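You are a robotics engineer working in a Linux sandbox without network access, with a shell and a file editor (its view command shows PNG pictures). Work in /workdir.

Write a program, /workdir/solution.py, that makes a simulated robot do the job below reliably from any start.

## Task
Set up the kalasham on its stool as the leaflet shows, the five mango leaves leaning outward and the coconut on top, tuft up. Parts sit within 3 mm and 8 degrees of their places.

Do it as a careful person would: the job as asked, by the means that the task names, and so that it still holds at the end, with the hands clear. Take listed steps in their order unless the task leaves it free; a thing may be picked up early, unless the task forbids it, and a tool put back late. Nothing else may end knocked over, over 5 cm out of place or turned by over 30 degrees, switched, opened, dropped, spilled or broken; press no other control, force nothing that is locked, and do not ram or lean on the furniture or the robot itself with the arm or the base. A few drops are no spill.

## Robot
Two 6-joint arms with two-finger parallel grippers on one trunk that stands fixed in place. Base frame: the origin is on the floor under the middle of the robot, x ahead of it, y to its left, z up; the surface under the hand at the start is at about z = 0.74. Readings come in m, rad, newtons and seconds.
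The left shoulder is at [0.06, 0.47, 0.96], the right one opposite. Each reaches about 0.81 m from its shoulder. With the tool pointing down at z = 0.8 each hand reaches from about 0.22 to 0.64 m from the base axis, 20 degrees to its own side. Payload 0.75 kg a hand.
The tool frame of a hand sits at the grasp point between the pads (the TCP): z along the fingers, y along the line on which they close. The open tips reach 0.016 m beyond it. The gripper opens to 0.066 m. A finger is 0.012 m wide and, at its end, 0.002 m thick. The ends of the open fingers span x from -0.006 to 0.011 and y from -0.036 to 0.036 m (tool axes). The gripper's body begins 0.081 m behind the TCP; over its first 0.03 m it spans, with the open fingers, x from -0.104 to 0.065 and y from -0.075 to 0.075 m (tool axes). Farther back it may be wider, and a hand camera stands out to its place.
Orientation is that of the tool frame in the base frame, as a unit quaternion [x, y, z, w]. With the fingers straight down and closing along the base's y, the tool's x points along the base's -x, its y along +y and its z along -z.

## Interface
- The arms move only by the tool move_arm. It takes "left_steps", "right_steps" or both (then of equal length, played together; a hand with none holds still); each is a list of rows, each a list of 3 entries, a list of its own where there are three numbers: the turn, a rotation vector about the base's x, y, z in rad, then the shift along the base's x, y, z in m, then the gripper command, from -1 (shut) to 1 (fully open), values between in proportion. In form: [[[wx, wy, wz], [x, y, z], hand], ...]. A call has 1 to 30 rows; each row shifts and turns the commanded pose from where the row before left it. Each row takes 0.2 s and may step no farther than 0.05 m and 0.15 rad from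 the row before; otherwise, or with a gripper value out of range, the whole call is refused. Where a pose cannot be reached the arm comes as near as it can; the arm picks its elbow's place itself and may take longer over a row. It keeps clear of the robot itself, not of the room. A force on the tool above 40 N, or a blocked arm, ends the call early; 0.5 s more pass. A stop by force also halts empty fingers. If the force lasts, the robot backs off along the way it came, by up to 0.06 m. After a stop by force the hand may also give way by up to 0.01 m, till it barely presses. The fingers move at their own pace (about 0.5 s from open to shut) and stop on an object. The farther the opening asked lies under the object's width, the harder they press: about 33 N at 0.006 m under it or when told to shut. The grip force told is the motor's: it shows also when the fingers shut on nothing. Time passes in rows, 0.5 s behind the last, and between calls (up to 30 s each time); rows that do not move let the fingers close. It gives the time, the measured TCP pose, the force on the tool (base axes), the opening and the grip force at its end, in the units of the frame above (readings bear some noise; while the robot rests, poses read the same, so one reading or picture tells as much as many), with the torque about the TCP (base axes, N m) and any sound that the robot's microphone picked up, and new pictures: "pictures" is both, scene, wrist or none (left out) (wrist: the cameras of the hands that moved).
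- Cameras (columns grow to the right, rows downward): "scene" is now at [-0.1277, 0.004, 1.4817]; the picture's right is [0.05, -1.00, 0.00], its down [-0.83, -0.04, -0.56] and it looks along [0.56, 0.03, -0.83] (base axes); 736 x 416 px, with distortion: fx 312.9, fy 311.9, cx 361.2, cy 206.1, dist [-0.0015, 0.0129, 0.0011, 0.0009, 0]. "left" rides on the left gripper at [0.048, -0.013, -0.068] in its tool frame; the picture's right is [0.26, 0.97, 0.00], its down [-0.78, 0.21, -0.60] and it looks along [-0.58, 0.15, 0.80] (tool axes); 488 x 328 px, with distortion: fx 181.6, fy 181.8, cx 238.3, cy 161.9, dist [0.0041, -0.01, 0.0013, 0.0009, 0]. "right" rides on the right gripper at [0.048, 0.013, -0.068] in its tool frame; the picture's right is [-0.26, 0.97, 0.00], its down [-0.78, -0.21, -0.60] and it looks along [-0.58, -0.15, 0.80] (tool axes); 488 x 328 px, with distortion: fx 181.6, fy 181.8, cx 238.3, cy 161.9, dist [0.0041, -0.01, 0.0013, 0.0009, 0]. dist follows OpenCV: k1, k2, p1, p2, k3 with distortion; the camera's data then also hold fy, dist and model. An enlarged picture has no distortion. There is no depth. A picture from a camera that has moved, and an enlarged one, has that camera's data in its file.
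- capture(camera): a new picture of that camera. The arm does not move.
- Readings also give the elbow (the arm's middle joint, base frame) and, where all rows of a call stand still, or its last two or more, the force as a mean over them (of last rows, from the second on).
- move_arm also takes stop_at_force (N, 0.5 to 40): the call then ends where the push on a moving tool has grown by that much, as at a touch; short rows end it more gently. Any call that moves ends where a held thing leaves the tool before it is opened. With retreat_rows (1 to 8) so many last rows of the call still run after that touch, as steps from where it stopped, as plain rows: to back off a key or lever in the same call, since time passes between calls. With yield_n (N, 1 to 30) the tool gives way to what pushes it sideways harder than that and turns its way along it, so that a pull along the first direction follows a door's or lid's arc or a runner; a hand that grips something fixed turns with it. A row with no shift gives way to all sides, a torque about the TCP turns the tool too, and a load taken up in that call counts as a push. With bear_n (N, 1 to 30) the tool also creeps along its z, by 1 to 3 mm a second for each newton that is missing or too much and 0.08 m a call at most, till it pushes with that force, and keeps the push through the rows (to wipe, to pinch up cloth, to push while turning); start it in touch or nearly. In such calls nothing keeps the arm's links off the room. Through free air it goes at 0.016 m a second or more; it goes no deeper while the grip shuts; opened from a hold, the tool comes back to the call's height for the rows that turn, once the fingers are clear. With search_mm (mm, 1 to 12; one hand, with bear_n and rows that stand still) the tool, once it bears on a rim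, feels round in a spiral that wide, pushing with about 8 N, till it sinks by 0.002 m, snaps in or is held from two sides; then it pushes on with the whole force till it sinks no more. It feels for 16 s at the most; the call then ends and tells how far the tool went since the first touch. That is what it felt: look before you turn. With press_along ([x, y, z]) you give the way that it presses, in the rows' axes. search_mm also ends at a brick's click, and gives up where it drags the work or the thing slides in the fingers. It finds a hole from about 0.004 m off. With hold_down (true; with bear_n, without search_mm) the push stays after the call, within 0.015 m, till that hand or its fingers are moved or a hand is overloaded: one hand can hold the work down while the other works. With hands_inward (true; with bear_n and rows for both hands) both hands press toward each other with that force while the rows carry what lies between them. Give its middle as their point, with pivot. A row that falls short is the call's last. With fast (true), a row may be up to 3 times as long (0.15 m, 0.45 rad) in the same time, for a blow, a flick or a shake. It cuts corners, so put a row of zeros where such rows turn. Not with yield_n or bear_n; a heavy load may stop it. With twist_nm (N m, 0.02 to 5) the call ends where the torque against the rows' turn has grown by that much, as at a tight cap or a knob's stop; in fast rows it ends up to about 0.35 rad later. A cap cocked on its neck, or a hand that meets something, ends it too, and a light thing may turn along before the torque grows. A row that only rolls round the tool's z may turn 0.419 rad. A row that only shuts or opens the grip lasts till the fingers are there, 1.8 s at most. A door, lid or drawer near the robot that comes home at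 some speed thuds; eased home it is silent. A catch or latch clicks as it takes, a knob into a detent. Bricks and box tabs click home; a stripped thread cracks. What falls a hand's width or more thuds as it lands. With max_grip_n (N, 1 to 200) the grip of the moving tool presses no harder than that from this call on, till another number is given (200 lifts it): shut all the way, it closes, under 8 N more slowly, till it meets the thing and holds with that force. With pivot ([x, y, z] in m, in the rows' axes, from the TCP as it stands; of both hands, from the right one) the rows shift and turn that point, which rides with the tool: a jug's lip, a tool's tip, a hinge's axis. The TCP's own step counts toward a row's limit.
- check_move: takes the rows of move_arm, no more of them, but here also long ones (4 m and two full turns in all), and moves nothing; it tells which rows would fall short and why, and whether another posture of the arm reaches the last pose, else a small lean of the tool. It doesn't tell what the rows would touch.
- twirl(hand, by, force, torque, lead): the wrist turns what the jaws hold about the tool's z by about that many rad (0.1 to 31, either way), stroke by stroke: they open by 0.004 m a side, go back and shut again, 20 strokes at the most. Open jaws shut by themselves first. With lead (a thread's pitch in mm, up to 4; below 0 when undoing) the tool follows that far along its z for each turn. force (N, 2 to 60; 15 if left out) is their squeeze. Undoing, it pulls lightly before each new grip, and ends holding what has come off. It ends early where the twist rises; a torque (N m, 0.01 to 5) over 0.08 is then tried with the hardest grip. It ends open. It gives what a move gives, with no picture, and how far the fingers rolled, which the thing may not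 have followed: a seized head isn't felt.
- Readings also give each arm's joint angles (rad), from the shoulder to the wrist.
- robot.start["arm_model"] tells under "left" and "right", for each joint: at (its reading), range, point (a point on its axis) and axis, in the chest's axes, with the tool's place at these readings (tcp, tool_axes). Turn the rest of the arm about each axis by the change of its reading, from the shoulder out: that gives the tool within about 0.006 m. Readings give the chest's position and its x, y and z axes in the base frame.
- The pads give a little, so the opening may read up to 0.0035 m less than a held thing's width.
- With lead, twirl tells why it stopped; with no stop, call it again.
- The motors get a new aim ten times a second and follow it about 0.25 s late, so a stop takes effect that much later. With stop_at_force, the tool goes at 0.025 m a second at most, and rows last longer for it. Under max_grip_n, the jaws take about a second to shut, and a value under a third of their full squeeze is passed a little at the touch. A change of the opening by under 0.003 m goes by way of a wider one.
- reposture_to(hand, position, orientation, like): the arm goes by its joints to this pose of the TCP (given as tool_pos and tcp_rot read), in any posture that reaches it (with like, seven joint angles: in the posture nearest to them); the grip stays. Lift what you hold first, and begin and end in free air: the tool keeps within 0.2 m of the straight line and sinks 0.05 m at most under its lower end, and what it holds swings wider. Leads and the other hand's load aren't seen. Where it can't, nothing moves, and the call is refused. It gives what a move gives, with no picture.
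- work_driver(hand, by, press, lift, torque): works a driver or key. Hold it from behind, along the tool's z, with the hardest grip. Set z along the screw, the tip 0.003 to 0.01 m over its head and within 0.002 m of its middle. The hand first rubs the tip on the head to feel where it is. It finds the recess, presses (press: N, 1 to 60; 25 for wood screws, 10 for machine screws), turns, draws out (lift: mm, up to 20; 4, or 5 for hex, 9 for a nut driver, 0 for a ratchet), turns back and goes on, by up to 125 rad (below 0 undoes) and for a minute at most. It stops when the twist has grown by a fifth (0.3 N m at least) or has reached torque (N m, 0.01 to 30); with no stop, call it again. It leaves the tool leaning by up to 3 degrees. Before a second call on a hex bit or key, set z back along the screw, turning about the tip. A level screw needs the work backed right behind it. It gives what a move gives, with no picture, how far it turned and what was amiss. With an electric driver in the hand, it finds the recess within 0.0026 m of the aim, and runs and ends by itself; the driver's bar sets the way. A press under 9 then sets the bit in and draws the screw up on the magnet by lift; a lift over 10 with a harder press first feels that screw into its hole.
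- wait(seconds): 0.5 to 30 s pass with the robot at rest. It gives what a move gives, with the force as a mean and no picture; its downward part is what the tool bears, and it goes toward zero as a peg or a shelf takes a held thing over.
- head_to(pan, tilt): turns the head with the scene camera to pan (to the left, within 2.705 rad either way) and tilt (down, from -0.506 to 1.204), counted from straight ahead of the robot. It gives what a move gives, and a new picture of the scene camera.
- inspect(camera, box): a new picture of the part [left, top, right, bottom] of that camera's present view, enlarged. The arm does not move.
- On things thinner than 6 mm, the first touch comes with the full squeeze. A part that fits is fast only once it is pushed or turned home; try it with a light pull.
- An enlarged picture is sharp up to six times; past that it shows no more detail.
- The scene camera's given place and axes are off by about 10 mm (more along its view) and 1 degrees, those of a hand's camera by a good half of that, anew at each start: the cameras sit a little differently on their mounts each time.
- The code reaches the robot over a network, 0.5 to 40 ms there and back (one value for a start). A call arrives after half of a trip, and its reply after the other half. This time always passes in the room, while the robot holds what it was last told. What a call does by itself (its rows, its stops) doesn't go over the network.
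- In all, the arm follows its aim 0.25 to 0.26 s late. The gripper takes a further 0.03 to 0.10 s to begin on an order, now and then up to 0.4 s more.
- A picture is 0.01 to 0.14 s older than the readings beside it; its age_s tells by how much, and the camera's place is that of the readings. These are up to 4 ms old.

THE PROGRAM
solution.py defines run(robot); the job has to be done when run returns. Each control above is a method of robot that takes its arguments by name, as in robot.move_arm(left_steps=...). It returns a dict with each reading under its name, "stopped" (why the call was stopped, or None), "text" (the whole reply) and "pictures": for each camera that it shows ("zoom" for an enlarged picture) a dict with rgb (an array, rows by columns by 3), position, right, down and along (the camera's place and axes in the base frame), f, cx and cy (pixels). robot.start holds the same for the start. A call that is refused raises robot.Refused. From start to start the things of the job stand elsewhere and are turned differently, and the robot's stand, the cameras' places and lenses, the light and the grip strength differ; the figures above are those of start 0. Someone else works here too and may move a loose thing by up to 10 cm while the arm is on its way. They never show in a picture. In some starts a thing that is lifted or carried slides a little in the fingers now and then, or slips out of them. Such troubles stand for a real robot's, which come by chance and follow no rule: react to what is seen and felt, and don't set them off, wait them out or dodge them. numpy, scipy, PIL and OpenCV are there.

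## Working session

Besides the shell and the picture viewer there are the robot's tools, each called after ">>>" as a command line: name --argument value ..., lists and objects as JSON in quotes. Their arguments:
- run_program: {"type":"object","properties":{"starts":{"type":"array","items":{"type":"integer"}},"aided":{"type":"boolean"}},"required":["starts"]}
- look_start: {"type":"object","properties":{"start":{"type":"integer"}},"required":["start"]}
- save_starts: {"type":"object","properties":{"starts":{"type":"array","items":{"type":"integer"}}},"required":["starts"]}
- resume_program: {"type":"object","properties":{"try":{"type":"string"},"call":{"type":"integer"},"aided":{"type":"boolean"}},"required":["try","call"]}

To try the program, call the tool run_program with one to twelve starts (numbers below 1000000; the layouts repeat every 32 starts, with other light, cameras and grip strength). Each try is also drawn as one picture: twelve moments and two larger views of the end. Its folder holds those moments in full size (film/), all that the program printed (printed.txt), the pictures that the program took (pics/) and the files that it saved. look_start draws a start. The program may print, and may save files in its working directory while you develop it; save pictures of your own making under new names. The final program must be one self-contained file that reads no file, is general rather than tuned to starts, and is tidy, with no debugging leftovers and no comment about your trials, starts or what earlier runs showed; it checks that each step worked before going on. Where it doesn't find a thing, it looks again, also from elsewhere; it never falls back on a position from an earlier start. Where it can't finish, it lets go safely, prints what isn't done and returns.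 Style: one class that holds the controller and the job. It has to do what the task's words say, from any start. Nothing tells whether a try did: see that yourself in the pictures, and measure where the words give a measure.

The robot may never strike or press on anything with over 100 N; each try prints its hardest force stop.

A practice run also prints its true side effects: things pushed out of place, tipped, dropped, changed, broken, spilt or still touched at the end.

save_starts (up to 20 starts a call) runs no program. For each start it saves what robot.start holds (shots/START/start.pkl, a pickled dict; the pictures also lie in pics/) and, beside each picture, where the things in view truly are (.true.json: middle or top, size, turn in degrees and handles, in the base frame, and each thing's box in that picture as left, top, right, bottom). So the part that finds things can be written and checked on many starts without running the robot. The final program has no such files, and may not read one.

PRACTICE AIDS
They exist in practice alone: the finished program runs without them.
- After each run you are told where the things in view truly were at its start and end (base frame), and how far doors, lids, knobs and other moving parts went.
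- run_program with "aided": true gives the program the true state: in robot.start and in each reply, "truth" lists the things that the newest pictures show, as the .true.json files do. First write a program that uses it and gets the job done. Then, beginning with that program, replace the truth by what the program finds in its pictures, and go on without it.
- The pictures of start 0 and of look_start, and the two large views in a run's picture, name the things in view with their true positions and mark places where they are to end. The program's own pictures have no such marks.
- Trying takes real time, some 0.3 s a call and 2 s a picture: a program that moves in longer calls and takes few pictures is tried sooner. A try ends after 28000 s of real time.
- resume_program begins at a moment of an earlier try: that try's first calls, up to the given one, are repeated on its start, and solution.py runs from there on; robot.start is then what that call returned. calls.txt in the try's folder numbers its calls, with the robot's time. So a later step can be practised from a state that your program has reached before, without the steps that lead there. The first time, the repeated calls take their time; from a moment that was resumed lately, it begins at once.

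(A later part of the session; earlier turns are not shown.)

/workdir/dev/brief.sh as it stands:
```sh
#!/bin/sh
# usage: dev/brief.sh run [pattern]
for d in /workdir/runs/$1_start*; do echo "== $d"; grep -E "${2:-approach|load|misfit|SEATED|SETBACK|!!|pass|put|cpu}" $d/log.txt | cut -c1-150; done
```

>>> run_program --starts '[1000,1001,1002,1003,1004,1005,1006,1007,1008,1009,1010,1011]' --aided false

```text
start 1000: the program ran to its end; ended at 1378 s after 687 calls; force stops 0; side effects: none; picture: runs/043_start1000/film.png
truly, at the start (base frame, m): kalasham stool middle [0.51, -0.078, 0.764], turned -93.0 degrees; brass pot ring middle [0.432, 0.077, 0.76], turned -157.0 degrees; kalasham pot middle [0.553, 0.077, 0.798], turned 88.0 degrees; marigold ring middle [0.395, 0.247, 0.757], turned -4.0 degrees; brass leaf collar middle [0.332, -0.173, 0.763], turned 101.0 degrees; enamel mango leaf middle [0.426, -0.42, 0.747], turned 80.0 degrees; enamel mango leaf middle [0.631, -0.362, 0.747], turned -178.0 degrees; enamel mango leaf middle [0.474, -0.317, 0.767], turned -79.0 degrees; enamel mango leaf middle [0.63, -0.508, 0.741], turned -56.0 degrees; enamel mango leaf middle [0.426, -0.464, 0.746], turned 159.0 degrees; turmeric coconut middle [0.552, 0.432, 0.773], turned 172.0 degrees; red felt board middle [0.5, -0.06, 0.753], turned -90.0 degrees
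truly, at the end (base frame, m): kalasham stool middle [0.51, -0.079, 0.764], turned -93.0 degrees; brass pot ring middle [0.51, -0.079, 0.783], turned 151.0 degrees; kalasham pot middle [0.509, -0.08, 0.835], turned 79.0 degrees; marigold ring middle [0.508, -0.078, 0.859], turned -112.0 degrees; brass leaf collar middle [0.509, -0.081, 0.885], turned -60.0 degrees; enamel mango leaf middle [0.567, -0.134, 0.932], turned -42.0 degrees; enamel mango leaf middle [0.43, -0.072, 0.932], turned 174.0 degrees; enamel mango leaf middle [0.476, -0.153, 0.932], turned -114.0 degrees; enamel mango leaf middle [0.492, -0.003, 0.932], turned 102.0 degrees; enamel mango leaf middle [0.577, -0.04, 0.932], turned 30.0 degrees; turmeric coconut middle [0.509, -0.08, 0.95], turned 99.0 degrees
10 done

start 1001: the program ran to its end; ended at 1298 s after 717 calls; force stops 0; side effects: none; picture: runs/043_start1001/film.png
truly, at the start (base frame, m): kalasham stool middle [0.53, -0.06, 0.764], turned -91.0 degrees; brass pot ring middle [0.347, -0.008, 0.76], turned 119.0 degrees; kalasham pot middle [0.544, 0.089, 0.798], turned -163.0 degrees; marigold ring middle [0.43, 0.294, 0.757], turned -111.0 degrees; brass leaf collar middle [0.341, -0.218, 0.765], turned -161.0 degrees; enamel mango leaf middle [0.545, -0.229, 0.751], turned 144.0 degrees; enamel mango leaf middle [0.546, -0.407, 0.748], turned 137.0 degrees; enamel mango leaf middle [0.535, -0.495, 0.741], turned -148.0 degrees; enamel mango leaf middle [0.44, -0.374, 0.751], turned 160.0 degrees; enamel mango leaf middle [0.624, -0.365, 0.751], turned -125.0 degrees; turmeric coconut middle [0.653, 0.23, 0.817], turned -12.0 degrees; red felt board middle [0.5, -0.06, 0.753], turned -91.0 degrees
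truly, at the end (base frame, m): kalasham stool middle [0.533, -0.058, 0.764], turned -90.0 degrees; brass pot ring middle [0.533, -0.058, 0.783], turned 73.0 degrees; kalasham pot middle [0.533, -0.059, 0.835], turned 170.0 degrees; marigold ring middle [0.531, -0.059, 0.859], turned -50.0 degrees; brass leaf collar middle [0.532, -0.06, 0.885], turned 91.0 degrees; enamel mango leaf middle [0.507, 0.015, 0.932], turned 109.0 degrees; enamel mango leaf middle [0.453, -0.063, 0.932], turned -179.0 degrees; enamel mango leaf middle [0.596, -0.013, 0.932], turned 37.0 degrees; enamel mango leaf middle [0.597, -0.106, 0.932], turned -35.0 degrees; enamel mango leaf middle [0.509, -0.136, 0.932], turned -107.0 degrees; turmeric coconut middle [0.533, -0.06, 0.95], turned -25.0 degrees
10 done

start 1002: the program ran to its end; ended at 1315 s after 709 calls; force stops 0; side effects: none; picture: runs/043_start1002/film.png
truly, at the start (base frame, m): kalasham stool middle [0.522, -0.005, 0.764], turned -91.0 degrees; brass pot ring middle [0.403, 0.178, 0.76], turned -95.0 degrees; kalasham pot middle [0.544, 0.152, 0.798], turned -128.0 degrees; marigold ring middle [0.366, 0.295, 0.757], turned -6.0 degrees; brass leaf collar middle [0.445, -0.159, 0.766], turned -91.0 degrees; enamel mango leaf middle [0.336, 0.02, 0.747], turned 8.0 degrees; enamel mango leaf middle [0.441, -0.352, 0.747], turned 58.0 degrees; enamel mango leaf middle [0.532, -0.107, 0.751], turned 134.0 degrees; enamel mango leaf middle [0.568, -0.365, 0.746], turned -113.0 degrees; enamel mango leaf middle [0.624, -0.237, 0.747], turned -106.0 degrees; turmeric coconut middle [0.802, 0.278, 0.773], turned 85.0 degrees; red felt board middle [0.492, -0.004, 0.753], turned -91.0 degrees
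truly, at the end (base frame, m): kalasham stool middle [0.521, -0.005, 0.764], turned -91.0 degrees; brass pot ring middle [0.521, -0.005, 0.783], turned -26.0 degrees; kalasham pot middle [0.521, -0.006, 0.835], turned -159.0 degrees; marigold ring middle [0.52, -0.006, 0.859], turned 22.0 degrees; brass leaf collar middle [0.52, -0.007, 0.885], turned -127.0 degrees; enamel mango leaf middle [0.583, -0.055, 0.932], turned -37.0 degrees; enamel mango leaf middle [0.495, -0.081, 0.932], turned -109.0 degrees; enamel mango leaf middle [0.442, -0.005, 0.932], turned 179.0 degrees; enamel mango leaf middle [0.586, 0.038, 0.932], turned 35.0 degrees; enamel mango leaf middle [0.498, 0.069, 0.932], turned 107.0 degrees; turmeric coconut middle [0.52, -0.007, 0.95], turned -123.0 degrees
10 done

start 1003: the program ran to its end; ended at 1209 s after 644 calls; force stops 0; side effects: none; picture: runs/043_start1003/film.png
truly, at the start (base frame, m): kalasham stool middle [0.559, -0.071, 0.764], turned -12.0 degrees; brass pot ring middle [0.326, 0.055, 0.757], turned 126.0 degrees; kalasham pot middle [0.538, 0.097, 0.798], turned -110.0 degrees; marigold ring middle [0.407, 0.326, 0.757], turned 16.0 degrees; brass leaf collar middle [0.356, -0.207, 0.765], turned 87.0 degrees; enamel mango leaf middle [0.514, -0.468, 0.754], turned 87.0 degrees; enamel mango leaf middle [0.452, -0.408, 0.746], turned 70.0 degrees; enamel mango leaf middle [0.618, -0.425, 0.746], turned -115.0 degrees; enamel mango leaf middle [0.584, -0.257, 0.751], turned -143.0 degrees; enamel mango leaf middle [0.552, -0.385, 0.75], turned 80.0 degrees; turmeric coconut middle [0.646, 0.232, 0.817], turned 145.0 degrees; red felt board middle [0.5, -0.06, 0.753], turned -90.0 degrees
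truly, at the end (base frame, m): kalasham stool middle [0.559, -0.071, 0.764], turned -12.0 degrees; brass pot ring middle [0.56, -0.072, 0.783], turned 84.0 degrees; kalasham pot middle [0.559, -0.072, 0.835], turned -128.0 degrees; marigold ring middle [0.558, -0.072, 0.859], turned 77.0 degrees; brass leaf collar middle [0.559, -0.072, 0.885], turned 23.0 degrees; enamel mango leaf middle [0.617, -0.02, 0.932], turned 41.0 degrees; enamel mango leaf middle [0.541, -0.15, 0.932], turned -103.0 degrees; enamel mango leaf middle [0.526, 0.0, 0.932], turned 113.0 degrees; enamel mango leaf middle [0.626, -0.113, 0.932], turned -31.0 degrees; enamel mango leaf middle [0.479, -0.08, 0.932], turned -175.0 degrees; turmeric coconut middle [0.558, -0.072, 0.95], turned 76.0 degrees
10 done

start 1004: the program ran to its end; ended at 1473 s after 802 calls; force stops 0; side effects: none; picture: runs/043_start1004/film.png
truly, at the start (base frame, m): kalasham stool middle [0.497, 0.004, 0.764], turned 85.0 degrees; brass pot ring middle [0.275, -0.063, 0.757], turned 71.0 degrees; kalasham pot middle [0.52, 0.165, 0.798], turned -90.0 degrees; marigold ring middle [0.365, 0.357, 0.757], turned -62.0 degrees; brass leaf collar middle [0.332, -0.213, 0.765], turned -62.0 degrees; enamel mango leaf middle [0.601, -0.325, 0.747], turned 108.0 degrees; enamel mango leaf middle [0.389, -0.369, 0.751], turned 149.0 degrees; enamel mango leaf middle [0.597, -0.418, 0.741], turned -2.0 degrees; enamel mango leaf middle [0.52, -0.203, 0.761], turned -173.0 degrees; enamel mango leaf middle [0.468, -0.412, 0.747], turned -7.0 degrees; turmeric coconut middle [0.545, 0.375, 0.817], turned -111.0 degrees; red felt board middle [0.45, -0.01, 0.753], turned -90.0 degrees
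truly, at the end (base frame, m): kalasham stool middle [0.497, 0.004, 0.764], turned 85.0 degrees; brass pot ring middle [0.497, 0.003, 0.783], turned -51.0 degrees; kalasham pot middle [0.496, 0.002, 0.835], turned -109.0 degrees; marigold ring middle [0.496, 0.003, 0.859], turned 26.0 degrees; brass leaf collar middle [0.495, 0.002, 0.885], turned 158.0 degrees; enamel mango leaf middle [0.479, 0.079, 0.932], turned 104.0 degrees; enamel mango leaf middle [0.556, -0.049, 0.932], turned -40.0 degrees; enamel mango leaf middle [0.562, 0.044, 0.932], turned 32.0 degrees; enamel mango leaf middle [0.465, -0.071, 0.932], turned -112.0 degrees; enamel mango leaf middle [0.416, 0.007, 0.932], turned 176.0 degrees; turmeric coconut middle [0.495, 0.001, 0.95], turned 169.0 degrees
10 done

start 1005: the program ran to its end; ended at 1508 s after 773 calls; force stops 0; side effects: none; picture: runs/043_start1005/film.png
truly, at the start (base frame, m): kalasham stool middle [0.495, 0.013, 0.764], turned 92.0 degrees; brass pot ring middle [0.37, 0.16, 0.76], turned 163.0 degrees; kalasham pot middle [0.52, 0.165, 0.798], turned -90.0 degrees; marigold ring middle [0.356, 0.315, 0.757], turned -6.0 degrees; brass leaf collar middle [0.391, -0.15, 0.765], turned -17.0 degrees; enamel mango leaf middle [0.314, 0.005, 0.747], turned 0.0 degrees; enamel mango leaf middle [0.239, -0.068, 0.742], turned 154.0 degrees; enamel mango leaf middle [0.577, -0.219, 0.746], turned 44.0 degrees; enamel mango leaf middle [0.361, -0.261, 0.751], turned 150.0 degrees; enamel mango leaf middle [0.554, -0.397, 0.747], turned 138.0 degrees; turmeric coconut middle [0.488, 0.367, 0.817], turned -116.0 degrees; red felt board middle [0.45, -0.01, 0.753], turned -90.0 degrees
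truly, at the end (base frame, m): kalasham stool middle [0.494, 0.014, 0.764], turned 92.0 degrees; brass pot ring middle [0.494, 0.015, 0.783], turned -127.0 degrees; kalasham pot middle [0.493, 0.014, 0.835], turned -102.0 degrees; marigold ring middle [0.494, 0.014, 0.859], turned 146.0 degrees; brass leaf collar middle [0.493, 0.013, 0.885], turned -50.0 degrees; enamel mango leaf middle [0.413, 0.008, 0.932], turned -176.0 degrees; enamel mango leaf middle [0.553, 0.065, 0.932], turned 40.0 degrees; enamel mango leaf middle [0.462, 0.087, 0.932], turned 112.0 degrees; enamel mango leaf middle [0.559, -0.028, 0.932], turned -32.0 degrees; enamel mango leaf middle [0.474, -0.063, 0.932], turned -104.0 degrees; turmeric coconut middle [0.492, 0.014, 0.95], turned -145.0 degrees
10 done

start 1006: the program ran to its end; ended at 1248 s after 702 calls; force stops 0; side effects: none; picture: runs/043_start1006/film.png
truly, at the start (base frame, m): kalasham stool middle [0.474, 0.026, 0.764], turned -92.0 degrees; brass pot ring middle [0.293, -0.132, 0.76], turned 67.0 degrees; kalasham pot middle [0.32, 0.163, 0.798], turned -109.0 degrees; marigold ring middle [0.319, 0.355, 0.757], turned -40.0 degrees; brass leaf collar middle [0.311, 0.01, 0.765], turned -150.0 degrees; enamel mango leaf middle [0.551, -0.352, 0.747], turned 89.0 degrees; enamel mango leaf middle [0.577, -0.153, 0.747], turned 117.0 degrees; enamel mango leaf middle [0.457, -0.08, 0.751], turned 151.0 degrees; enamel mango leaf middle [0.372, -0.315, 0.751], turned -157.0 degrees; enamel mango leaf middle [0.323, -0.251, 0.751], turned 1.0 degrees; turmeric coconut middle [0.642, 0.332, 0.808], turned -106.0 degrees; red felt board middle [0.444, 0.027, 0.753], turned -92.0 degrees
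truly, at the end (base frame, m): kalasham stool middle [0.474, 0.025, 0.764], turned -92.0 degrees; brass pot ring middle [0.473, 0.025, 0.783], turned -112.0 degrees; kalasham pot middle [0.473, 0.024, 0.835], turned -157.0 degrees; marigold ring middle [0.473, 0.025, 0.859], turned -133.0 degrees; brass leaf collar middle [0.472, 0.025, 0.885], turned -128.0 degrees; enamel mango leaf middle [0.538, 0.069, 0.932], turned 34.0 degrees; enamel mango leaf middle [0.449, 0.101, 0.932], turned 106.0 degrees; enamel mango leaf middle [0.444, -0.049, 0.932], turned -110.0 degrees; enamel mango leaf middle [0.393, 0.028, 0.932], turned 178.0 degrees; enamel mango leaf middle [0.534, -0.024, 0.932], turned -38.0 degrees; turmeric coconut middle [0.472, 0.026, 0.95], turned -137.0 degrees
10 done

start 1007: the program ran to its end; ended at 1267 s after 698 calls; force stops 0; side effects: none; picture: runs/043_start1007/film.png
truly, at the start (base frame, m): kalasham stool middle [0.503, -0.011, 0.764], turned 9.0 degrees; brass pot ring middle [0.406, 0.127, 0.76], turned -68.0 degrees; kalasham pot middle [0.546, 0.208, 0.798], turned -130.0 degrees; marigold ring middle [0.348, 0.353, 0.757], turned 122.0 degrees; brass leaf collar middle [0.371, -0.293, 0.765], turned -63.0 degrees; enamel mango leaf middle [0.561, -0.191, 0.751], turned -116.0 degrees; enamel mango leaf middle [0.339, -0.125, 0.751], turned 177.0 degrees; enamel mango leaf middle [0.503, -0.399, 0.747], turned 109.0 degrees; enamel mango leaf middle [0.337, -0.042, 0.751], turned 76.0 degrees; enamel mango leaf middle [0.557, -0.484, 0.741], turned -86.0 degrees; turmeric coconut middle [0.482, 0.499, 0.773], turned 126.0 degrees; red felt board middle [0.452, -0.03, 0.753], turned -89.0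 degrees; kalasham leaflet middle [0.734, -0.069, 0.873], turned -88.0 degrees
truly, at the end (base frame, m): kalasham stool middle [0.503, -0.011, 0.764], turned 9.0 degrees; brass pot ring middle [0.503, -0.012, 0.783], turned 2.0 degrees; kalasham pot middle [0.502, -0.012, 0.835], turned -148.0 degrees; marigold ring middle [0.501, -0.013, 0.859], turned -125.0 degrees; brass leaf collar middle [0.501, -0.013, 0.885], turned -118.0 degrees; enamel mango leaf middle [0.49, -0.091, 0.932], turned -100.0 degrees; enamel mango leaf middle [0.558, 0.042, 0.932], turned 44.0 degrees; enamel mango leaf middle [0.423, -0.023, 0.932], turned -172.0 degrees; enamel mango leaf middle [0.571, -0.05, 0.932], turned -28.0 degrees; enamel mango leaf middle [0.467, 0.059, 0.932], turned 116.0 degrees; turmeric coconut middle [0.501, -0.013, 0.95], turned -165.0 degrees
10 done

start 1008: the program ran to its end; ended at 1105 s after 621 calls; force stops 0; side effects: none; picture: runs/043_start1008/film.png
truly, at the start (base frame, m): kalasham stool middle [0.562, -0.031, 0.764], turned 167.0 degrees; brass pot ring middle [0.316, -0.055, 0.757], turned 83.0 degrees; kalasham pot middle [0.563, 0.186, 0.798], turned -178.0 degrees; marigold ring middle [0.378, 0.204, 0.757], turned -128.0 degrees; brass leaf collar middle [0.396, -0.209, 0.765], turned -58.0 degrees; enamel mango leaf middle [0.392, -0.109, 0.751], turned 81.0 degrees; enamel mango leaf middle [0.532, -0.268, 0.753], turned -1.0 degrees; enamel mango leaf middle [0.439, -0.308, 0.751], turned -157.0 degrees; enamel mango leaf middle [0.527, -0.36, 0.753], turned 96.0 degrees; enamel mango leaf middle [0.579, -0.364, 0.748], turned -30.0 degrees; turmeric coconut middle [0.37, 0.349, 0.817],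 turned 67.0 degrees; red felt board middle [0.495, -0.009, 0.753], turned -91.0 degrees
truly, at the end (base frame, m): kalasham stool middle [0.562, -0.032, 0.764], turned 167.0 degrees; brass pot ring middle [0.561, -0.032, 0.783], turned -52.0 degrees; kalasham pot middle [0.562, -0.032, 0.835], turned 123.0 degrees; marigold ring middle [0.562, -0.032, 0.859], turned 147.0 degrees; brass leaf collar middle [0.561, -0.033, 0.885], turned -119.0 degrees; enamel mango leaf middle [0.62, 0.021, 0.932], turned 43.0 degrees; enamel mango leaf middle [0.528, 0.039, 0.932], turned 115.0 degrees; enamel mango leaf middle [0.63, -0.072, 0.932], turned -29.0 degrees; enamel mango leaf middle [0.545, -0.11, 0.932], turned -101.0 degrees; enamel mango leaf middle [0.483, -0.042, 0.932], turned -173.0 degrees; turmeric coconut middle [0.562, -0.034, 0.95], turned -26.0 degrees
10 done

start 1009: the program ran to its end; ended at 1426 s after 768 calls; force stops 0; side effects: none; picture: runs/043_start1009/film.png
truly, at the start (base frame, m): kalasham stool middle [0.488, -0.039, 0.764], turned -5.0 degrees; brass pot ring middle [0.328, -0.096, 0.76], turned 31.0 degrees; kalasham pot middle [0.605, 0.138, 0.798], turned 72.0 degrees; marigold ring middle [0.433, 0.182, 0.757], turned 178.0 degrees; brass leaf collar middle [0.383, -0.352, 0.765], turned 40.0 degrees; enamel mango leaf middle [0.611, -0.402, 0.746], turned -64.0 degrees; enamel mango leaf middle [0.478, -0.202, 0.751], turned -150.0 degrees; enamel mango leaf middle [0.493, -0.402, 0.756], turned -142.0 degrees; enamel mango leaf middle [0.602, -0.304, 0.751], turned 3.0 degrees; enamel mango leaf middle [0.339, -0.216, 0.747], turned -4.0 degrees; turmeric coconut middle [0.601, 0.298,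 0.817], turned 124.0 degrees; red felt board middle [0.492, -0.077, 0.753], turned -93.0 degrees
truly, at the end (base frame, m): kalasham stool middle [0.491, -0.04, 0.764], turned -4.0 degrees; brass pot ring middle [0.491, -0.041, 0.783], turned -43.0 degrees; kalasham pot middle [0.49, -0.041, 0.835], turned 68.0 degrees; marigold ring middle [0.489, -0.039, 0.859], turned -114.0 degrees; brass leaf collar middle [0.489, -0.04, 0.885], turned -57.0 degrees; enamel mango leaf middle [0.555, 0.004, 0.932], turned 33.0 degrees; enamel mango leaf middle [0.41, -0.036, 0.932], turned 177.0 degrees; enamel mango leaf middle [0.461, -0.114, 0.932], turned -111.0 degrees; enamel mango leaf middle [0.466, 0.036, 0.932], turned 105.0 degrees; enamel mango leaf middle [0.551, -0.089, 0.932], turned -39.0 degrees; turmeric coconut middle [0.489, -0.041, 0.95], turned 59.0 degrees
10 done

start 1010: the program ran to its end; ended at 1879 s after 920 calls; force stops 0; side effects: none; picture: runs/043_start1010/film.png
truly, at the start (base frame, m): kalasham stool middle [0.566, -0.08, 0.764], turned 118.0 degrees; brass pot ring middle [0.322, 0.042, 0.757], turned -14.0 degrees; kalasham pot middle [0.57, 0.115, 0.798], turned -90.0 degrees; marigold ring middle [0.383, 0.301, 0.757], turned -143.0 degrees; brass leaf collar middle [0.344, -0.172, 0.765], turned 99.0 degrees; enamel mango leaf middle [0.652, -0.274, 0.747], turned 105.0 degrees; enamel mango leaf middle [0.59, -0.444, 0.746], turned 89.0 degrees; enamel mango leaf middle [0.372, -0.279, 0.746], turned 144.0 degrees; enamel mango leaf middle [0.461, -0.397, 0.751], turned 21.0 degrees; enamel mango leaf middle [0.626, -0.364, 0.751], turned -163.0 degrees; turmeric coconut middle [0.617, 0.321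, 0.817], turned -1.0 degrees; red felt board middle [0.5, -0.06, 0.753], turned -90.0 degrees; kalasham leaflet middle [0.78, -0.06, 0.873], turned -90.0 degrees
truly, at the end (base frame, m): kalasham stool middle [0.566, -0.081, 0.764], turned 118.0 degrees; brass pot ring middle [0.565, -0.081, 0.783], turned -66.0 degrees; kalasham pot middle [0.565, -0.082, 0.835], turned -131.0 degrees; marigold ring middle [0.566, -0.083, 0.859], turned -62.0 degrees; brass leaf collar middle [0.565, -0.083, 0.885], turned 9.0 degrees; enamel mango leaf middle [0.552, -0.005, 0.932], turned 99.0 degrees; enamel mango leaf middle [0.635, -0.047, 0.932], turned 27.0 degrees; enamel mango leaf middle [0.487, -0.072, 0.932], turned 171.0 degrees; enamel mango leaf middle [0.621, -0.139, 0.932], turned -45.0 degrees; enamel mango leaf middle [0.53, -0.154, 0.932], turned -117.0 degrees; turmeric coconut middle [0.586, 0.25, 0.82], turned -48.0 degrees
9 done

start 1011: the program ran to its end; ended at 1182 s after 669 calls; force stops 0; side effects: none; picture: runs/043_start1011/film.png
truly, at the start (base frame, m): kalasham stool middle [0.431, -0.031, 0.764], turned -13.0 degrees; brass pot ring middle [0.34, 0.167, 0.76], turned -1.0 degrees; kalasham pot middle [0.524, 0.132, 0.798], turned 95.0 degrees; marigold ring middle [0.38, 0.28, 0.757], turned -90.0 degrees; brass leaf collar middle [0.355, -0.228, 0.765], turned 153.0 degrees; enamel mango leaf middle [0.532, -0.148, 0.751], turned -36.0 degrees; enamel mango leaf middle [0.58, -0.212, 0.746], turned 58.0 degrees; enamel mango leaf middle [0.44, -0.392, 0.755], turned -78.0 degrees; enamel mango leaf middle [0.542, -0.297, 0.751], turned -127.0 degrees; enamel mango leaf middle [0.374, -0.33, 0.751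], turned 154.0 degrees; turmeric coconut middle [0.535, 0.3, 0.82], turned -90.0 degrees; red felt board middle [0.45, -0.01, 0.753], turned -90.0 degrees
truly, at the end (base frame, m): kalasham stool middle [0.431, -0.031, 0.764], turned -13.0 degrees; brass pot ring middle [0.431, -0.031, 0.783], turned 111.0 degrees; kalasham pot middle [0.43, -0.032, 0.835], turned 86.0 degrees; marigold ring middle [0.43, -0.032, 0.859], turned 64.0 degrees; brass leaf collar middle [0.43, -0.032, 0.885], turned 24.0 degrees; enamel mango leaf middle [0.414, -0.11, 0.932], turned -102.0 degrees; enamel mango leaf middle [0.488, 0.02, 0.932], turned 42.0 degrees; enamel mango leaf middle [0.397, 0.04, 0.932], turned 114.0 degrees; enamel mango leaf middle [0.351, -0.041, 0.932], turned -174.0 degrees; enamel mango leaf middle [0.498, -0.072, 0.932], turned -30.0 degrees; turmeric coconut middle [0.429, -0.033, 0.95], turned -112.0 degrees
10 done
```

```bash
cd /workdir && export OMP_NUM_THREADS=1 OPENBLAS_NUM_THREADS=1 && dev/brief.sh 043 "SETB|!!|put|CENTRE|PUSH|BARRED|SWIVEL|END" | cut -c1-170; cat dev/o1.py; python3 dev/o1.py 043
```

```text
== /workdir/runs/043_start1000
 181  310s SETBACK Setback: the marigold does not sit well.
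 196  352s CENTRE marigold
 222  409s CENTRE marigold
!! call 255 stopped in row 6 (right hand): the held thing left the tool; the commanded pose is now the measured one []
 255  474s SETBACK Setback: the right arm stopped: stopped in row 6 (right hand): the held thing left the tool; the commanded pose is now the measured
 687 1378s END The kalasham is set up.
== /workdir/runs/043_start1001
 497  899s SETBACK Setback: the leaf is not in the hand as it should be.
 509  931s PUSH right leaf4 [ 0.541 -0.408  0.748] [0.05  0.107] lean 7 z 0.750
!! call 534 stopped in row 13 (right hand): the held thing left the tool; the commanded pose is now the measured one ['heard: thud']
 534  984s SETBACK Setback: the right arm stopped: stopped in row 13 (right hand): the held thing left the tool; the commanded pose is now the measure
!! call 633 stopped in row 11 (left hand): the held thing left the tool; the commanded pose is now the measured one []
 635 1168s SETBACK Setback: the left arm stopped: stopped in row 11 (left hand): the held thing left the tool; the commanded pose is now the measured 
 717 1298s END The kalasham is set up.
== /workdir/runs/043_start1002
 573 1022s SWIVEL coconut 165
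 584 1051s SWIVEL coconut 120
 595 1081s SWIVEL coconut 105
 605 1109s SWIVEL coconut 75
 616 1140s SWIVEL coconut 45
 637 1186s put down left
 709 1315s END The kalasham is set up.
== /workdir/runs/043_start1003
 503  936s PUSH right leaf4 [ 0.552 -0.383  0.749] [0.008 0.118] lean 3 z 0.752
 644 1209s END The kalasham is set up.
== /workdir/runs/043_start1004
!! call 202 stopped in row 8 (right hand): the held thing left the tool; the commanded pose is now the measured one []
 204  352s SETBACK Setback: the right arm stopped: stopped in row 8 (right hand): the held thing left the tool; the commanded pose is now the measured
!! call 226 stopped in row 11 (right hand): the held thing left the tool; the commanded pose is now the measured one []
 226  395s SETBACK Setback: the right arm stopped: stopped in row 11 (right hand): the held thing left the tool; the commanded pose is now the measure
!! call 269 stopped in row 9 (right hand): the held thing left the tool; the commanded pose is now the measured one []
 271  487s SETBACK Setback: the right arm stopped: stopped in row 9 (right hand): the held thing left the tool; the commanded pose is now the measured
 619 1117s SETBACK Setback: the leaf is not where it was.
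 635 1161s SETBACK Setback: the leaf is not where it was.
 802 1474s END The kalasham is set up.
== /workdir/runs/043_start1005
!! call 122 stopped in row 23 (left hand): the held thing left the tool; the commanded pose is now the measured one []
 122  216s SETBACK Setback: the left arm stopped: stopped in row 23 (left hand): the held thing left the tool; the commanded pose is now the measured 
 243  424s SETBACK Setback: the fingers shut to 0 mm instead of 9.
 476  855s SETBACK Setback: the leaf and the collar cannot be made out together.
!! call 504 stopped in row 8 (left hand): the held thing left the tool; the commanded pose is now the measured one ['heard: thud']
 504  934s SETBACK Setback: the left arm stopped: stopped in row 8 (left hand): the held thing left the tool; the commanded pose is now the measured o
 598 1096s PUSH right leaf3 [ 0.396 -0.182  0.764] [-0.063 -0.046] lean 32 z 0.753
 773 1508s END The kalasham is set up.
== /workdir/runs/043_start1006
 575  979s SETBACK Setback: the leaf is not where it was.
 702 1248s END The kalasham is set up.
== /workdir/runs/043_start1007
 195  322s SETBACK Setback: the marigold does not sit well.
 210  365s CENTRE marigold
!! call 282 stopped in row 9 (right hand): the held thing left the tool; the commanded pose is now the measured one []
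 284  496s SETBACK Setback: the right arm stopped: stopped in row 9 (right hand): the held thing left the tool; the commanded pose is now the measured
!! call 384 stopped in row 10 (right hand): the held thing left the tool; the commanded pose is now the measured one ['heard: thud']
 384  681s SETBACK Setback: the right arm stopped: stopped in row 10 (right hand): the held thing left the tool; the commanded pose is now the measure
 646 1178s put down left
 698 1267s END The kalasham is set up.
== /workdir/runs/043_start1008
 621 1105s END The kalasham is set up.
== /workdir/runs/043_start1009
!! call 71 stopped in row 10 (right hand): the held thing left the tool; the commanded pose is now the measured one []
  73  147s SETBACK Setback: the right arm stopped: stopped in row 10 (right hand): the held thing left the tool; the commanded pose is now the measure
 335  557s SETBACK Setback: the fingers shut to 5 mm instead of 34.
 506  908s SETBACK Setback: the right hand cannot reach there.
 759 1401s SETBACK Setback: the coconut does not sit well.
 768 1426s END The kalasham is set up.
== /workdir/runs/043_start1010
!! call 71 stopped in row 10 (right hand): the held thing left the tool; the commanded pose is now the measured one []
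  73  149s SETBACK Setback: the right arm stopped: stopped in row 10 (right hand): the held thing left the tool; the commanded pose is now the measure
 615 1102s SETBACK Setback: the leaf does not sit well.
 642 1174s put down left
 663 1225s put down left
 677 1267s SETBACK Setback: the coconut is not where it was.
 702 1337s SETBACK Setback: the fingers shut to 0 mm instead of 28.
 717 1377s SETBACK Setback: there is no way to grasp the coconut.
 732 1416s SETBACK Setback: the coconut is not where it was.
 748 1462s SETBACK Setback: the coconut is not where it was.
 770 1520s SETBACK Setback: the fingers shut to 21 mm instead of 28.
 794 1579s put down left
 815 1628s put down left
 836 1671s put down left
!! call 838 stopped in row 21 (left hand): the held thing left the tool; the commanded pose is now the measured one ['heard: thud']
 838 1686s SETBACK Setback: the left arm stopped: stopped in row 21 (left hand): the held thing left the tool; the commanded pose is now the measured 
 891 1812s put down left
 914 1865s SETBACK Setback: too long.
 914 1865s put down left
 920 1879s END Not in place: coconut.
== /workdir/runs/043_start1011
!! call 194 stopped in row 10 (right hand): the held thing left the tool; the commanded pose is now the measured one []
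 194  347s SETBACK Setback: the right arm stopped: stopped in row 10 (right hand): the held thing left the tool; the commanded pose is now the measure
 326  580s SETBACK Setback: the collar does not sit well.
 669 1182s END The kalasham is set up.
from snap import *
for run in sorted(glob.glob('/workdir/runs/'+sys.argv[1]+'*')):
    print('==',run); L=log_of(run); last={}; prev=None
    for i,(n,kw,r) in enumerate(L):
        for t in r.get('truth') or []:
            for k,v in TRUE.items():
                if v in t['name'] and k!='leaf': last[k]=np.array(t['centre'])
        if 'stool' not in last: continue
        row={k:((c-last['stool'])[:2]*1000).round(1) for k,c in last.items() if k!='stool' and length((c-last['stool'])[:2])<.008 and c[2]<dict(ring=.7835,pot=.8355,marigold=.8605,collar=.8855,coconut=.9505)[k]}
        if prev is None or set(row)!=set(prev) or any(length(row[k]-prev[k])>.55 for k in row):
            print(i,(last['stool'][:2]*1000).round(1),' '.join('%s%s'%(k[:3],v) for k,v in sorted(row.items(),key=lambda x:stage(x[0])))); prev=row
== /workdir/runs/043_start1000
== /workdir/runs/043_start1001
== /workdir/runs/043_start1002
== /workdir/runs/043_start1003
== /workdir/runs/043_start1004
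== /workdir/runs/043_start1005
== /workdir/runs/043_start1006
== /workdir/runs/043_start1007
== /workdir/runs/043_start1008
== /workdir/runs/043_start1009
== /workdir/runs/043_start1010
== /workdir/runs/043_start1011
```

View /workdir/runs/043_start1010/film.png

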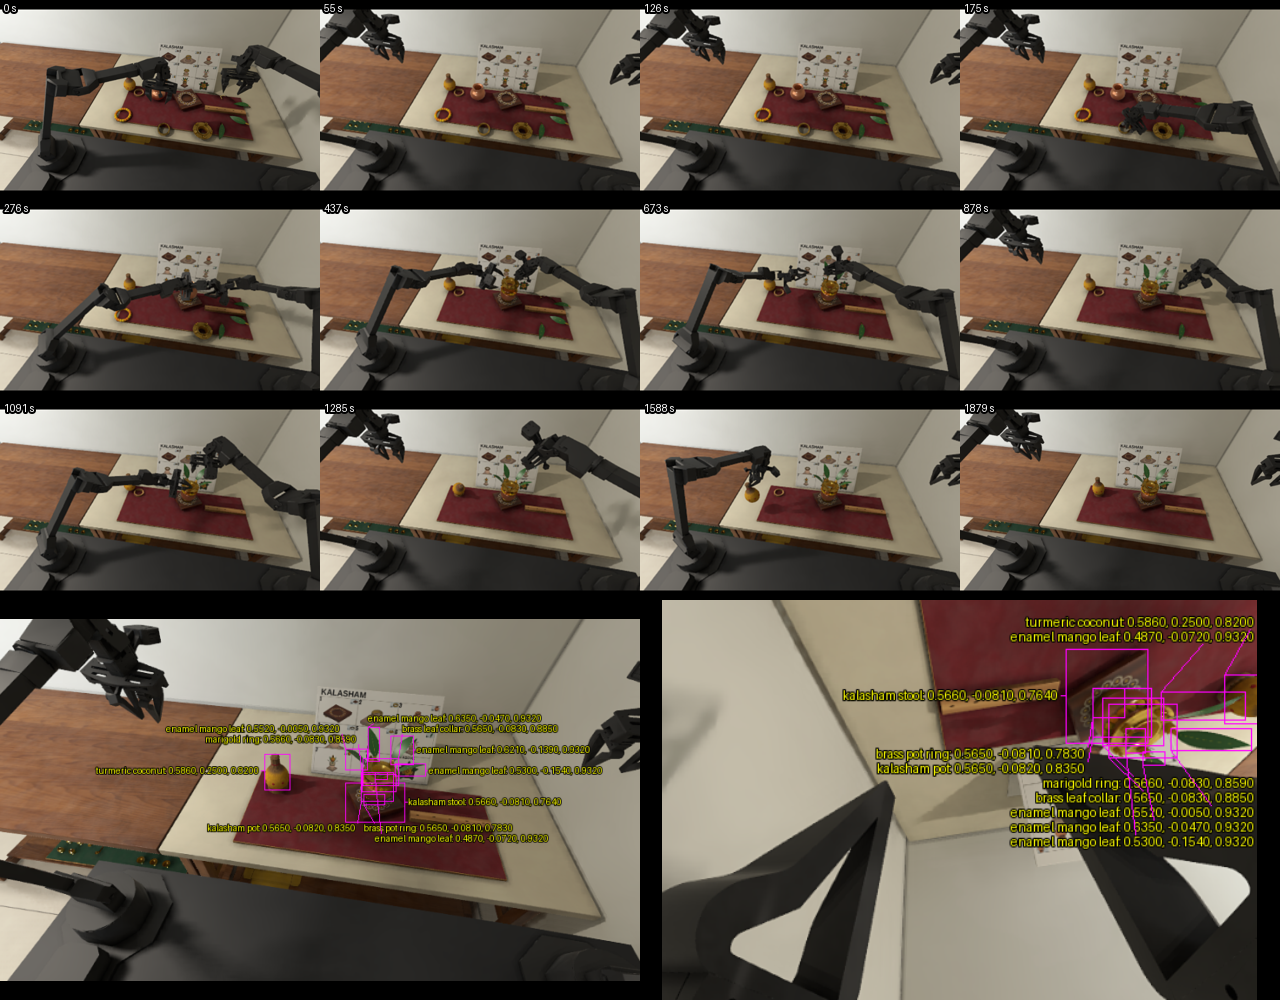

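```bash
cd /workdir && awk '$1>=625 || $1=="!!"' runs/043_start1010/log.txt | grep -v "fit stool\|fit leaf\|fit collar\|fit pot\|fit marig\|misfit\|posts\|review\|settle" | cut -c1-150
```

```text
!! call 71 stopped in row 10 (right hand): the held thing left the tool; the commanded pose is now the measured one []
 630 1156s   see coconut left ['coconut 0.77 ']
 630 1156s approach left coconut w28 tip [  7.   7. 111.] cost 0.0
 633 1159s   fit coconut 0.73 0.77/150 0.84/45 moved 1.8mm 1.5° 
 639 1172s   grip left miss [-0.8 -0.5  0.2] -> [-0.2  0.1  0.3] w 27.5 F 22.9 lean 57
 642 1174s   load coconut 0.74 0.78/44 0.84/36 tries 1 shift [ 1.   0.1 -1.2] turn [-0.  1. -0.] w 27.5 
 642 1174s put down left
 647 1198s   grip left miss [ 2.9 -0.4  7.8] -> [ 2.8 -0.   7.9] w 37.3 F 0.2 lean 59
 653 1209s   see coconut left ['coconut 0.75 ']
 653 1209s approach left coconut w28 tip [  9.   5. 111.] cost 0.0
 656 1215s   fit coconut 0.68 0.74/148 0.69/159 moved 3.8mm 0.8° 
 660 1222s   grip left miss [ 0.8 -0.1  1.8] -> [ 0.9 -0.1  1.7] w 27.9 F 23.1 lean 74
 663 1225s   load coconut 0.73 0.56/46 0.85/130 tries 1 shift [-1.8  0.2  0.6] turn [-1.  1. -2.] w 27.9 
 663 1225s put down left
 668 1248s   grip left miss [ 2.1  0.2 10.8] -> [ 1.4 -0.   7. ] w 37.4 F 0.1 lean 59
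 674 1262s   see coconut left ['coconut 0.52 ']
 674 1262s approach left coconut w28 tip [ 11.  -3. 120.] cost 0.5
 677 1267s   fit coconut 0.43 0.41/144 0.70/106 moved 3.6mm 9.6° 
 677 1267s SETBACK Setback: the coconut is not where it was.
 690 1311s   see coconut left ['coconut 0.54 ']
 690 1311s approach left coconut w28 tip [  7.  -2. 119.] cost 0.8
 694 1321s   fit coconut 0.49 0.43/143 0.77/104 moved 3.5mm 8.7° 
 700 1334s   grip left miss [-2.  -0.9 -1.9] -> [ 1.  -1.9 -1. ] w 0.0 F 18.2 lean 18
 701 1336s   grip left miss [ 1.  -1.9 -1. ] -> [ 1.6 -2.1 -1.5] w 43.5 F 0.1 lean 18
 702 1337s SETBACK Setback: the fingers shut to 0 mm instead of 28.
 714 1373s   see coconut left ['coconut 0.53 ']
 714 1373s approach left coconut w28 tip [  7.  -2. 119.] cost 1.5
 717 1377s   fit coconut 0.47 0.38/100 0.83/100 moved 4.9mm 9.2° 
 717 1377s SETBACK Setback: there is no way to grasp the coconut.
 729 1408s   see coconut left ['coconut 0.52 ']
 729 1408s approach left coconut w28 tip [  7.   7. 111.] cost 0.0
 732 1416s   fit coconut 0.37 0.39/89 0.63/58 moved 3.6mm 4.6° 
 732 1416s SETBACK Setback: the coconut is not where it was.
 745 1454s   see coconut left ['coconut 0.52 ']
 745 1454s approach left coconut w28 tip [  7.   7. 111.] cost 0.0
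 748 1462s   fit coconut 0.35 0.45/89 0.43/93 moved 8.6mm 2.8° 
 748 1462s SETBACK Setback: the coconut is not where it was.
 757 1485s   fit ring 0.79 0.90/24 0.82/28 0.00/0 moved 0.7mm 0.7° 
 761 1500s   see coconut left ['coconut 0.57 ']
 761 1500s approach left coconut w28 tip [  7.   7. 111.] cost 0.0
 764 1508s   fit coconut 0.59 0.54/90 0.81/67 moved 11.1mm 6.2° 
 768 1516s   grip left miss [0.5 0.5 0.7] -> [1.  0.3 1. ] w 21.0 F 22.8 lean 80
 769 1518s   grip left miss [1.  0.3 1. ] -> [1.5 0.2 0.7] w 44.1 F 0.0 lean 80
 770 1520s SETBACK Setback: the fingers shut to 21 mm instead of 28.
 783 1558s   see coconut left ['coconut 0.60 ']
 783 1558s approach left coconut w28 tip [ -2.  -7. 115.] cost 0.3
 786 1566s   fit coconut 0.58 0.59/146 0.62/140 moved 4.0mm 16.5° 
 791 1577s   grip left miss [ 1.6 -0.4 -1.1] -> [ 1.3 -0.8 -1.2] w 27.2 F 22.7 lean 49
 794 1579s   load coconut 0.69 0.64/39 0.76/145 tries 4 shift [ 3.8 -2.2  7.9] turn [-3. 36. -3.] w 26.8 
 794 1579s put down left
 799 1599s   grip left miss [ 3.  -1.5  7.6] -> [ 3.1 -1.2  6.7] w 36.9 F 0.1 lean 39
 805 1610s   see coconut left ['coconut 0.47 ']
 805 1610s approach left coconut w28 tip [  7.   7. 111.] cost 0.2
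 808 1617s   fit coconut 0.55 0.51/86 0.63/141 moved 7.6mm 14.9° 
 812 1626s   grip left miss [ 0.6 -1.2 -0.4] -> [ 1.  -1.4 -0.1] w 24.8 F 23.4 lean 79
 815 1628s   load coconut 0.61 0.69/66 0.81/6 tries 9 shift [ 7.3  0.3 -8.1] turn [-0.  2.  1.] w 24.8 
 815 1628s put down left
 820 1647s   grip left miss [ 1.6 -1.2  6.4] -> [ 2.3 -2.1  7.6] w 34.8 F 0.2 lean 62
 826 1656s   see coconut left ['coconut 0.83 ']
 826 1656s approach left coconut w28 tip [  9.   5. 111.] cost 0.0
 829 1660s   fit coconut 0.64 0.71/148 0.63/156 moved 3.8mm 1.1° 
 833 1668s   grip left miss [0.8 0.4 1. ] -> [ 1.4 -0.4  1.8] w 27.9 F 23.0 lean 59
 836 1671s   load coconut 0.73 0.59/43 0.82/123 tries 1 shift [-1.6  0.   1.8] turn [-1.  1. -2.] w 27.9 
 836 1671s put down left
!! call 838 stopped in row 21 (left hand): the held thing left the tool; the commanded pose is now the measured one ['heard: thud']
 838 1686s SETBACK Setback: the left arm stopped: stopped in row 21 (left hand): the held thing left the tool; the commanded pose is now the measured 
 854 1734s   fit coconut 0.27 0.36/156 0.39/143 0.54/123 moved 9.7mm 18.9° 
 858 1762s   fit coconut 0.20 0.35/147 0.41/116 moved 6.0mm 7.8° 
 862 1779s   fit coconut 0.21 0.42/144 0.36/140 moved 7.5mm 13.1° 
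 875 1779s   see coconut scene ['coconut 0.80 ']
 878 1791s   see coconut left ['coconut 0.76 ']
 878 1791s approach left coconut w28 tip [ 12.  -0. 120.] cost 0.0
 881 1794s   fit coconut 0.63 0.62/146 0.74/104 moved 2.7mm 1.4° 
 888 1808s   grip left miss [-0.9 -2.4 -1.2] -> [-0.9 -2.3 -1.8] w 28.2 F 22.7 lean 20
 891 1812s   load coconut 0.69 0.86/77 0.59/85 tries 1 shift [-2.3 -0.6 -3.2] turn [ 3. -4.  0.] w 27.7 
 891 1812s put down left
 896 1829s   grip left miss [ 1.7 -1.   6.5] -> [ 0.5 -1.   6. ] w 37.8 F 0.6 lean 4
 902 1841s   see coconut left ['coconut 0.80 ']
 902 1841s approach left coconut w28 tip [ 10.  -0. 111.] cost 0.1
 906 1852s   fit coconut 0.72 0.79/134 0.77/81 moved 2.2mm 0.3° 
 911 1862s   grip left miss [-0.5 -1.1 -0.2] -> [-0.1 -1.3 -0.2] w 27.9 F 23.3 lean 56
 914 1865s   load coconut 0.70 0.81/49 0.74/26 tries 1 shift [-0.3 -0.1  1.9] turn [0. 0. 1.] w 27.9 
 914 1865s SETBACK Setback: too long.
 914 1865s put down left
 918 1872s   grip left miss [ 0.7 -0.8  4.3] -> [ 0.9 -1.1  4.4] w 37.9 F 0.2 lean 60
 920 1879s END Not in place: coconut.
 920 1879s cpu 263.20396836199996
```

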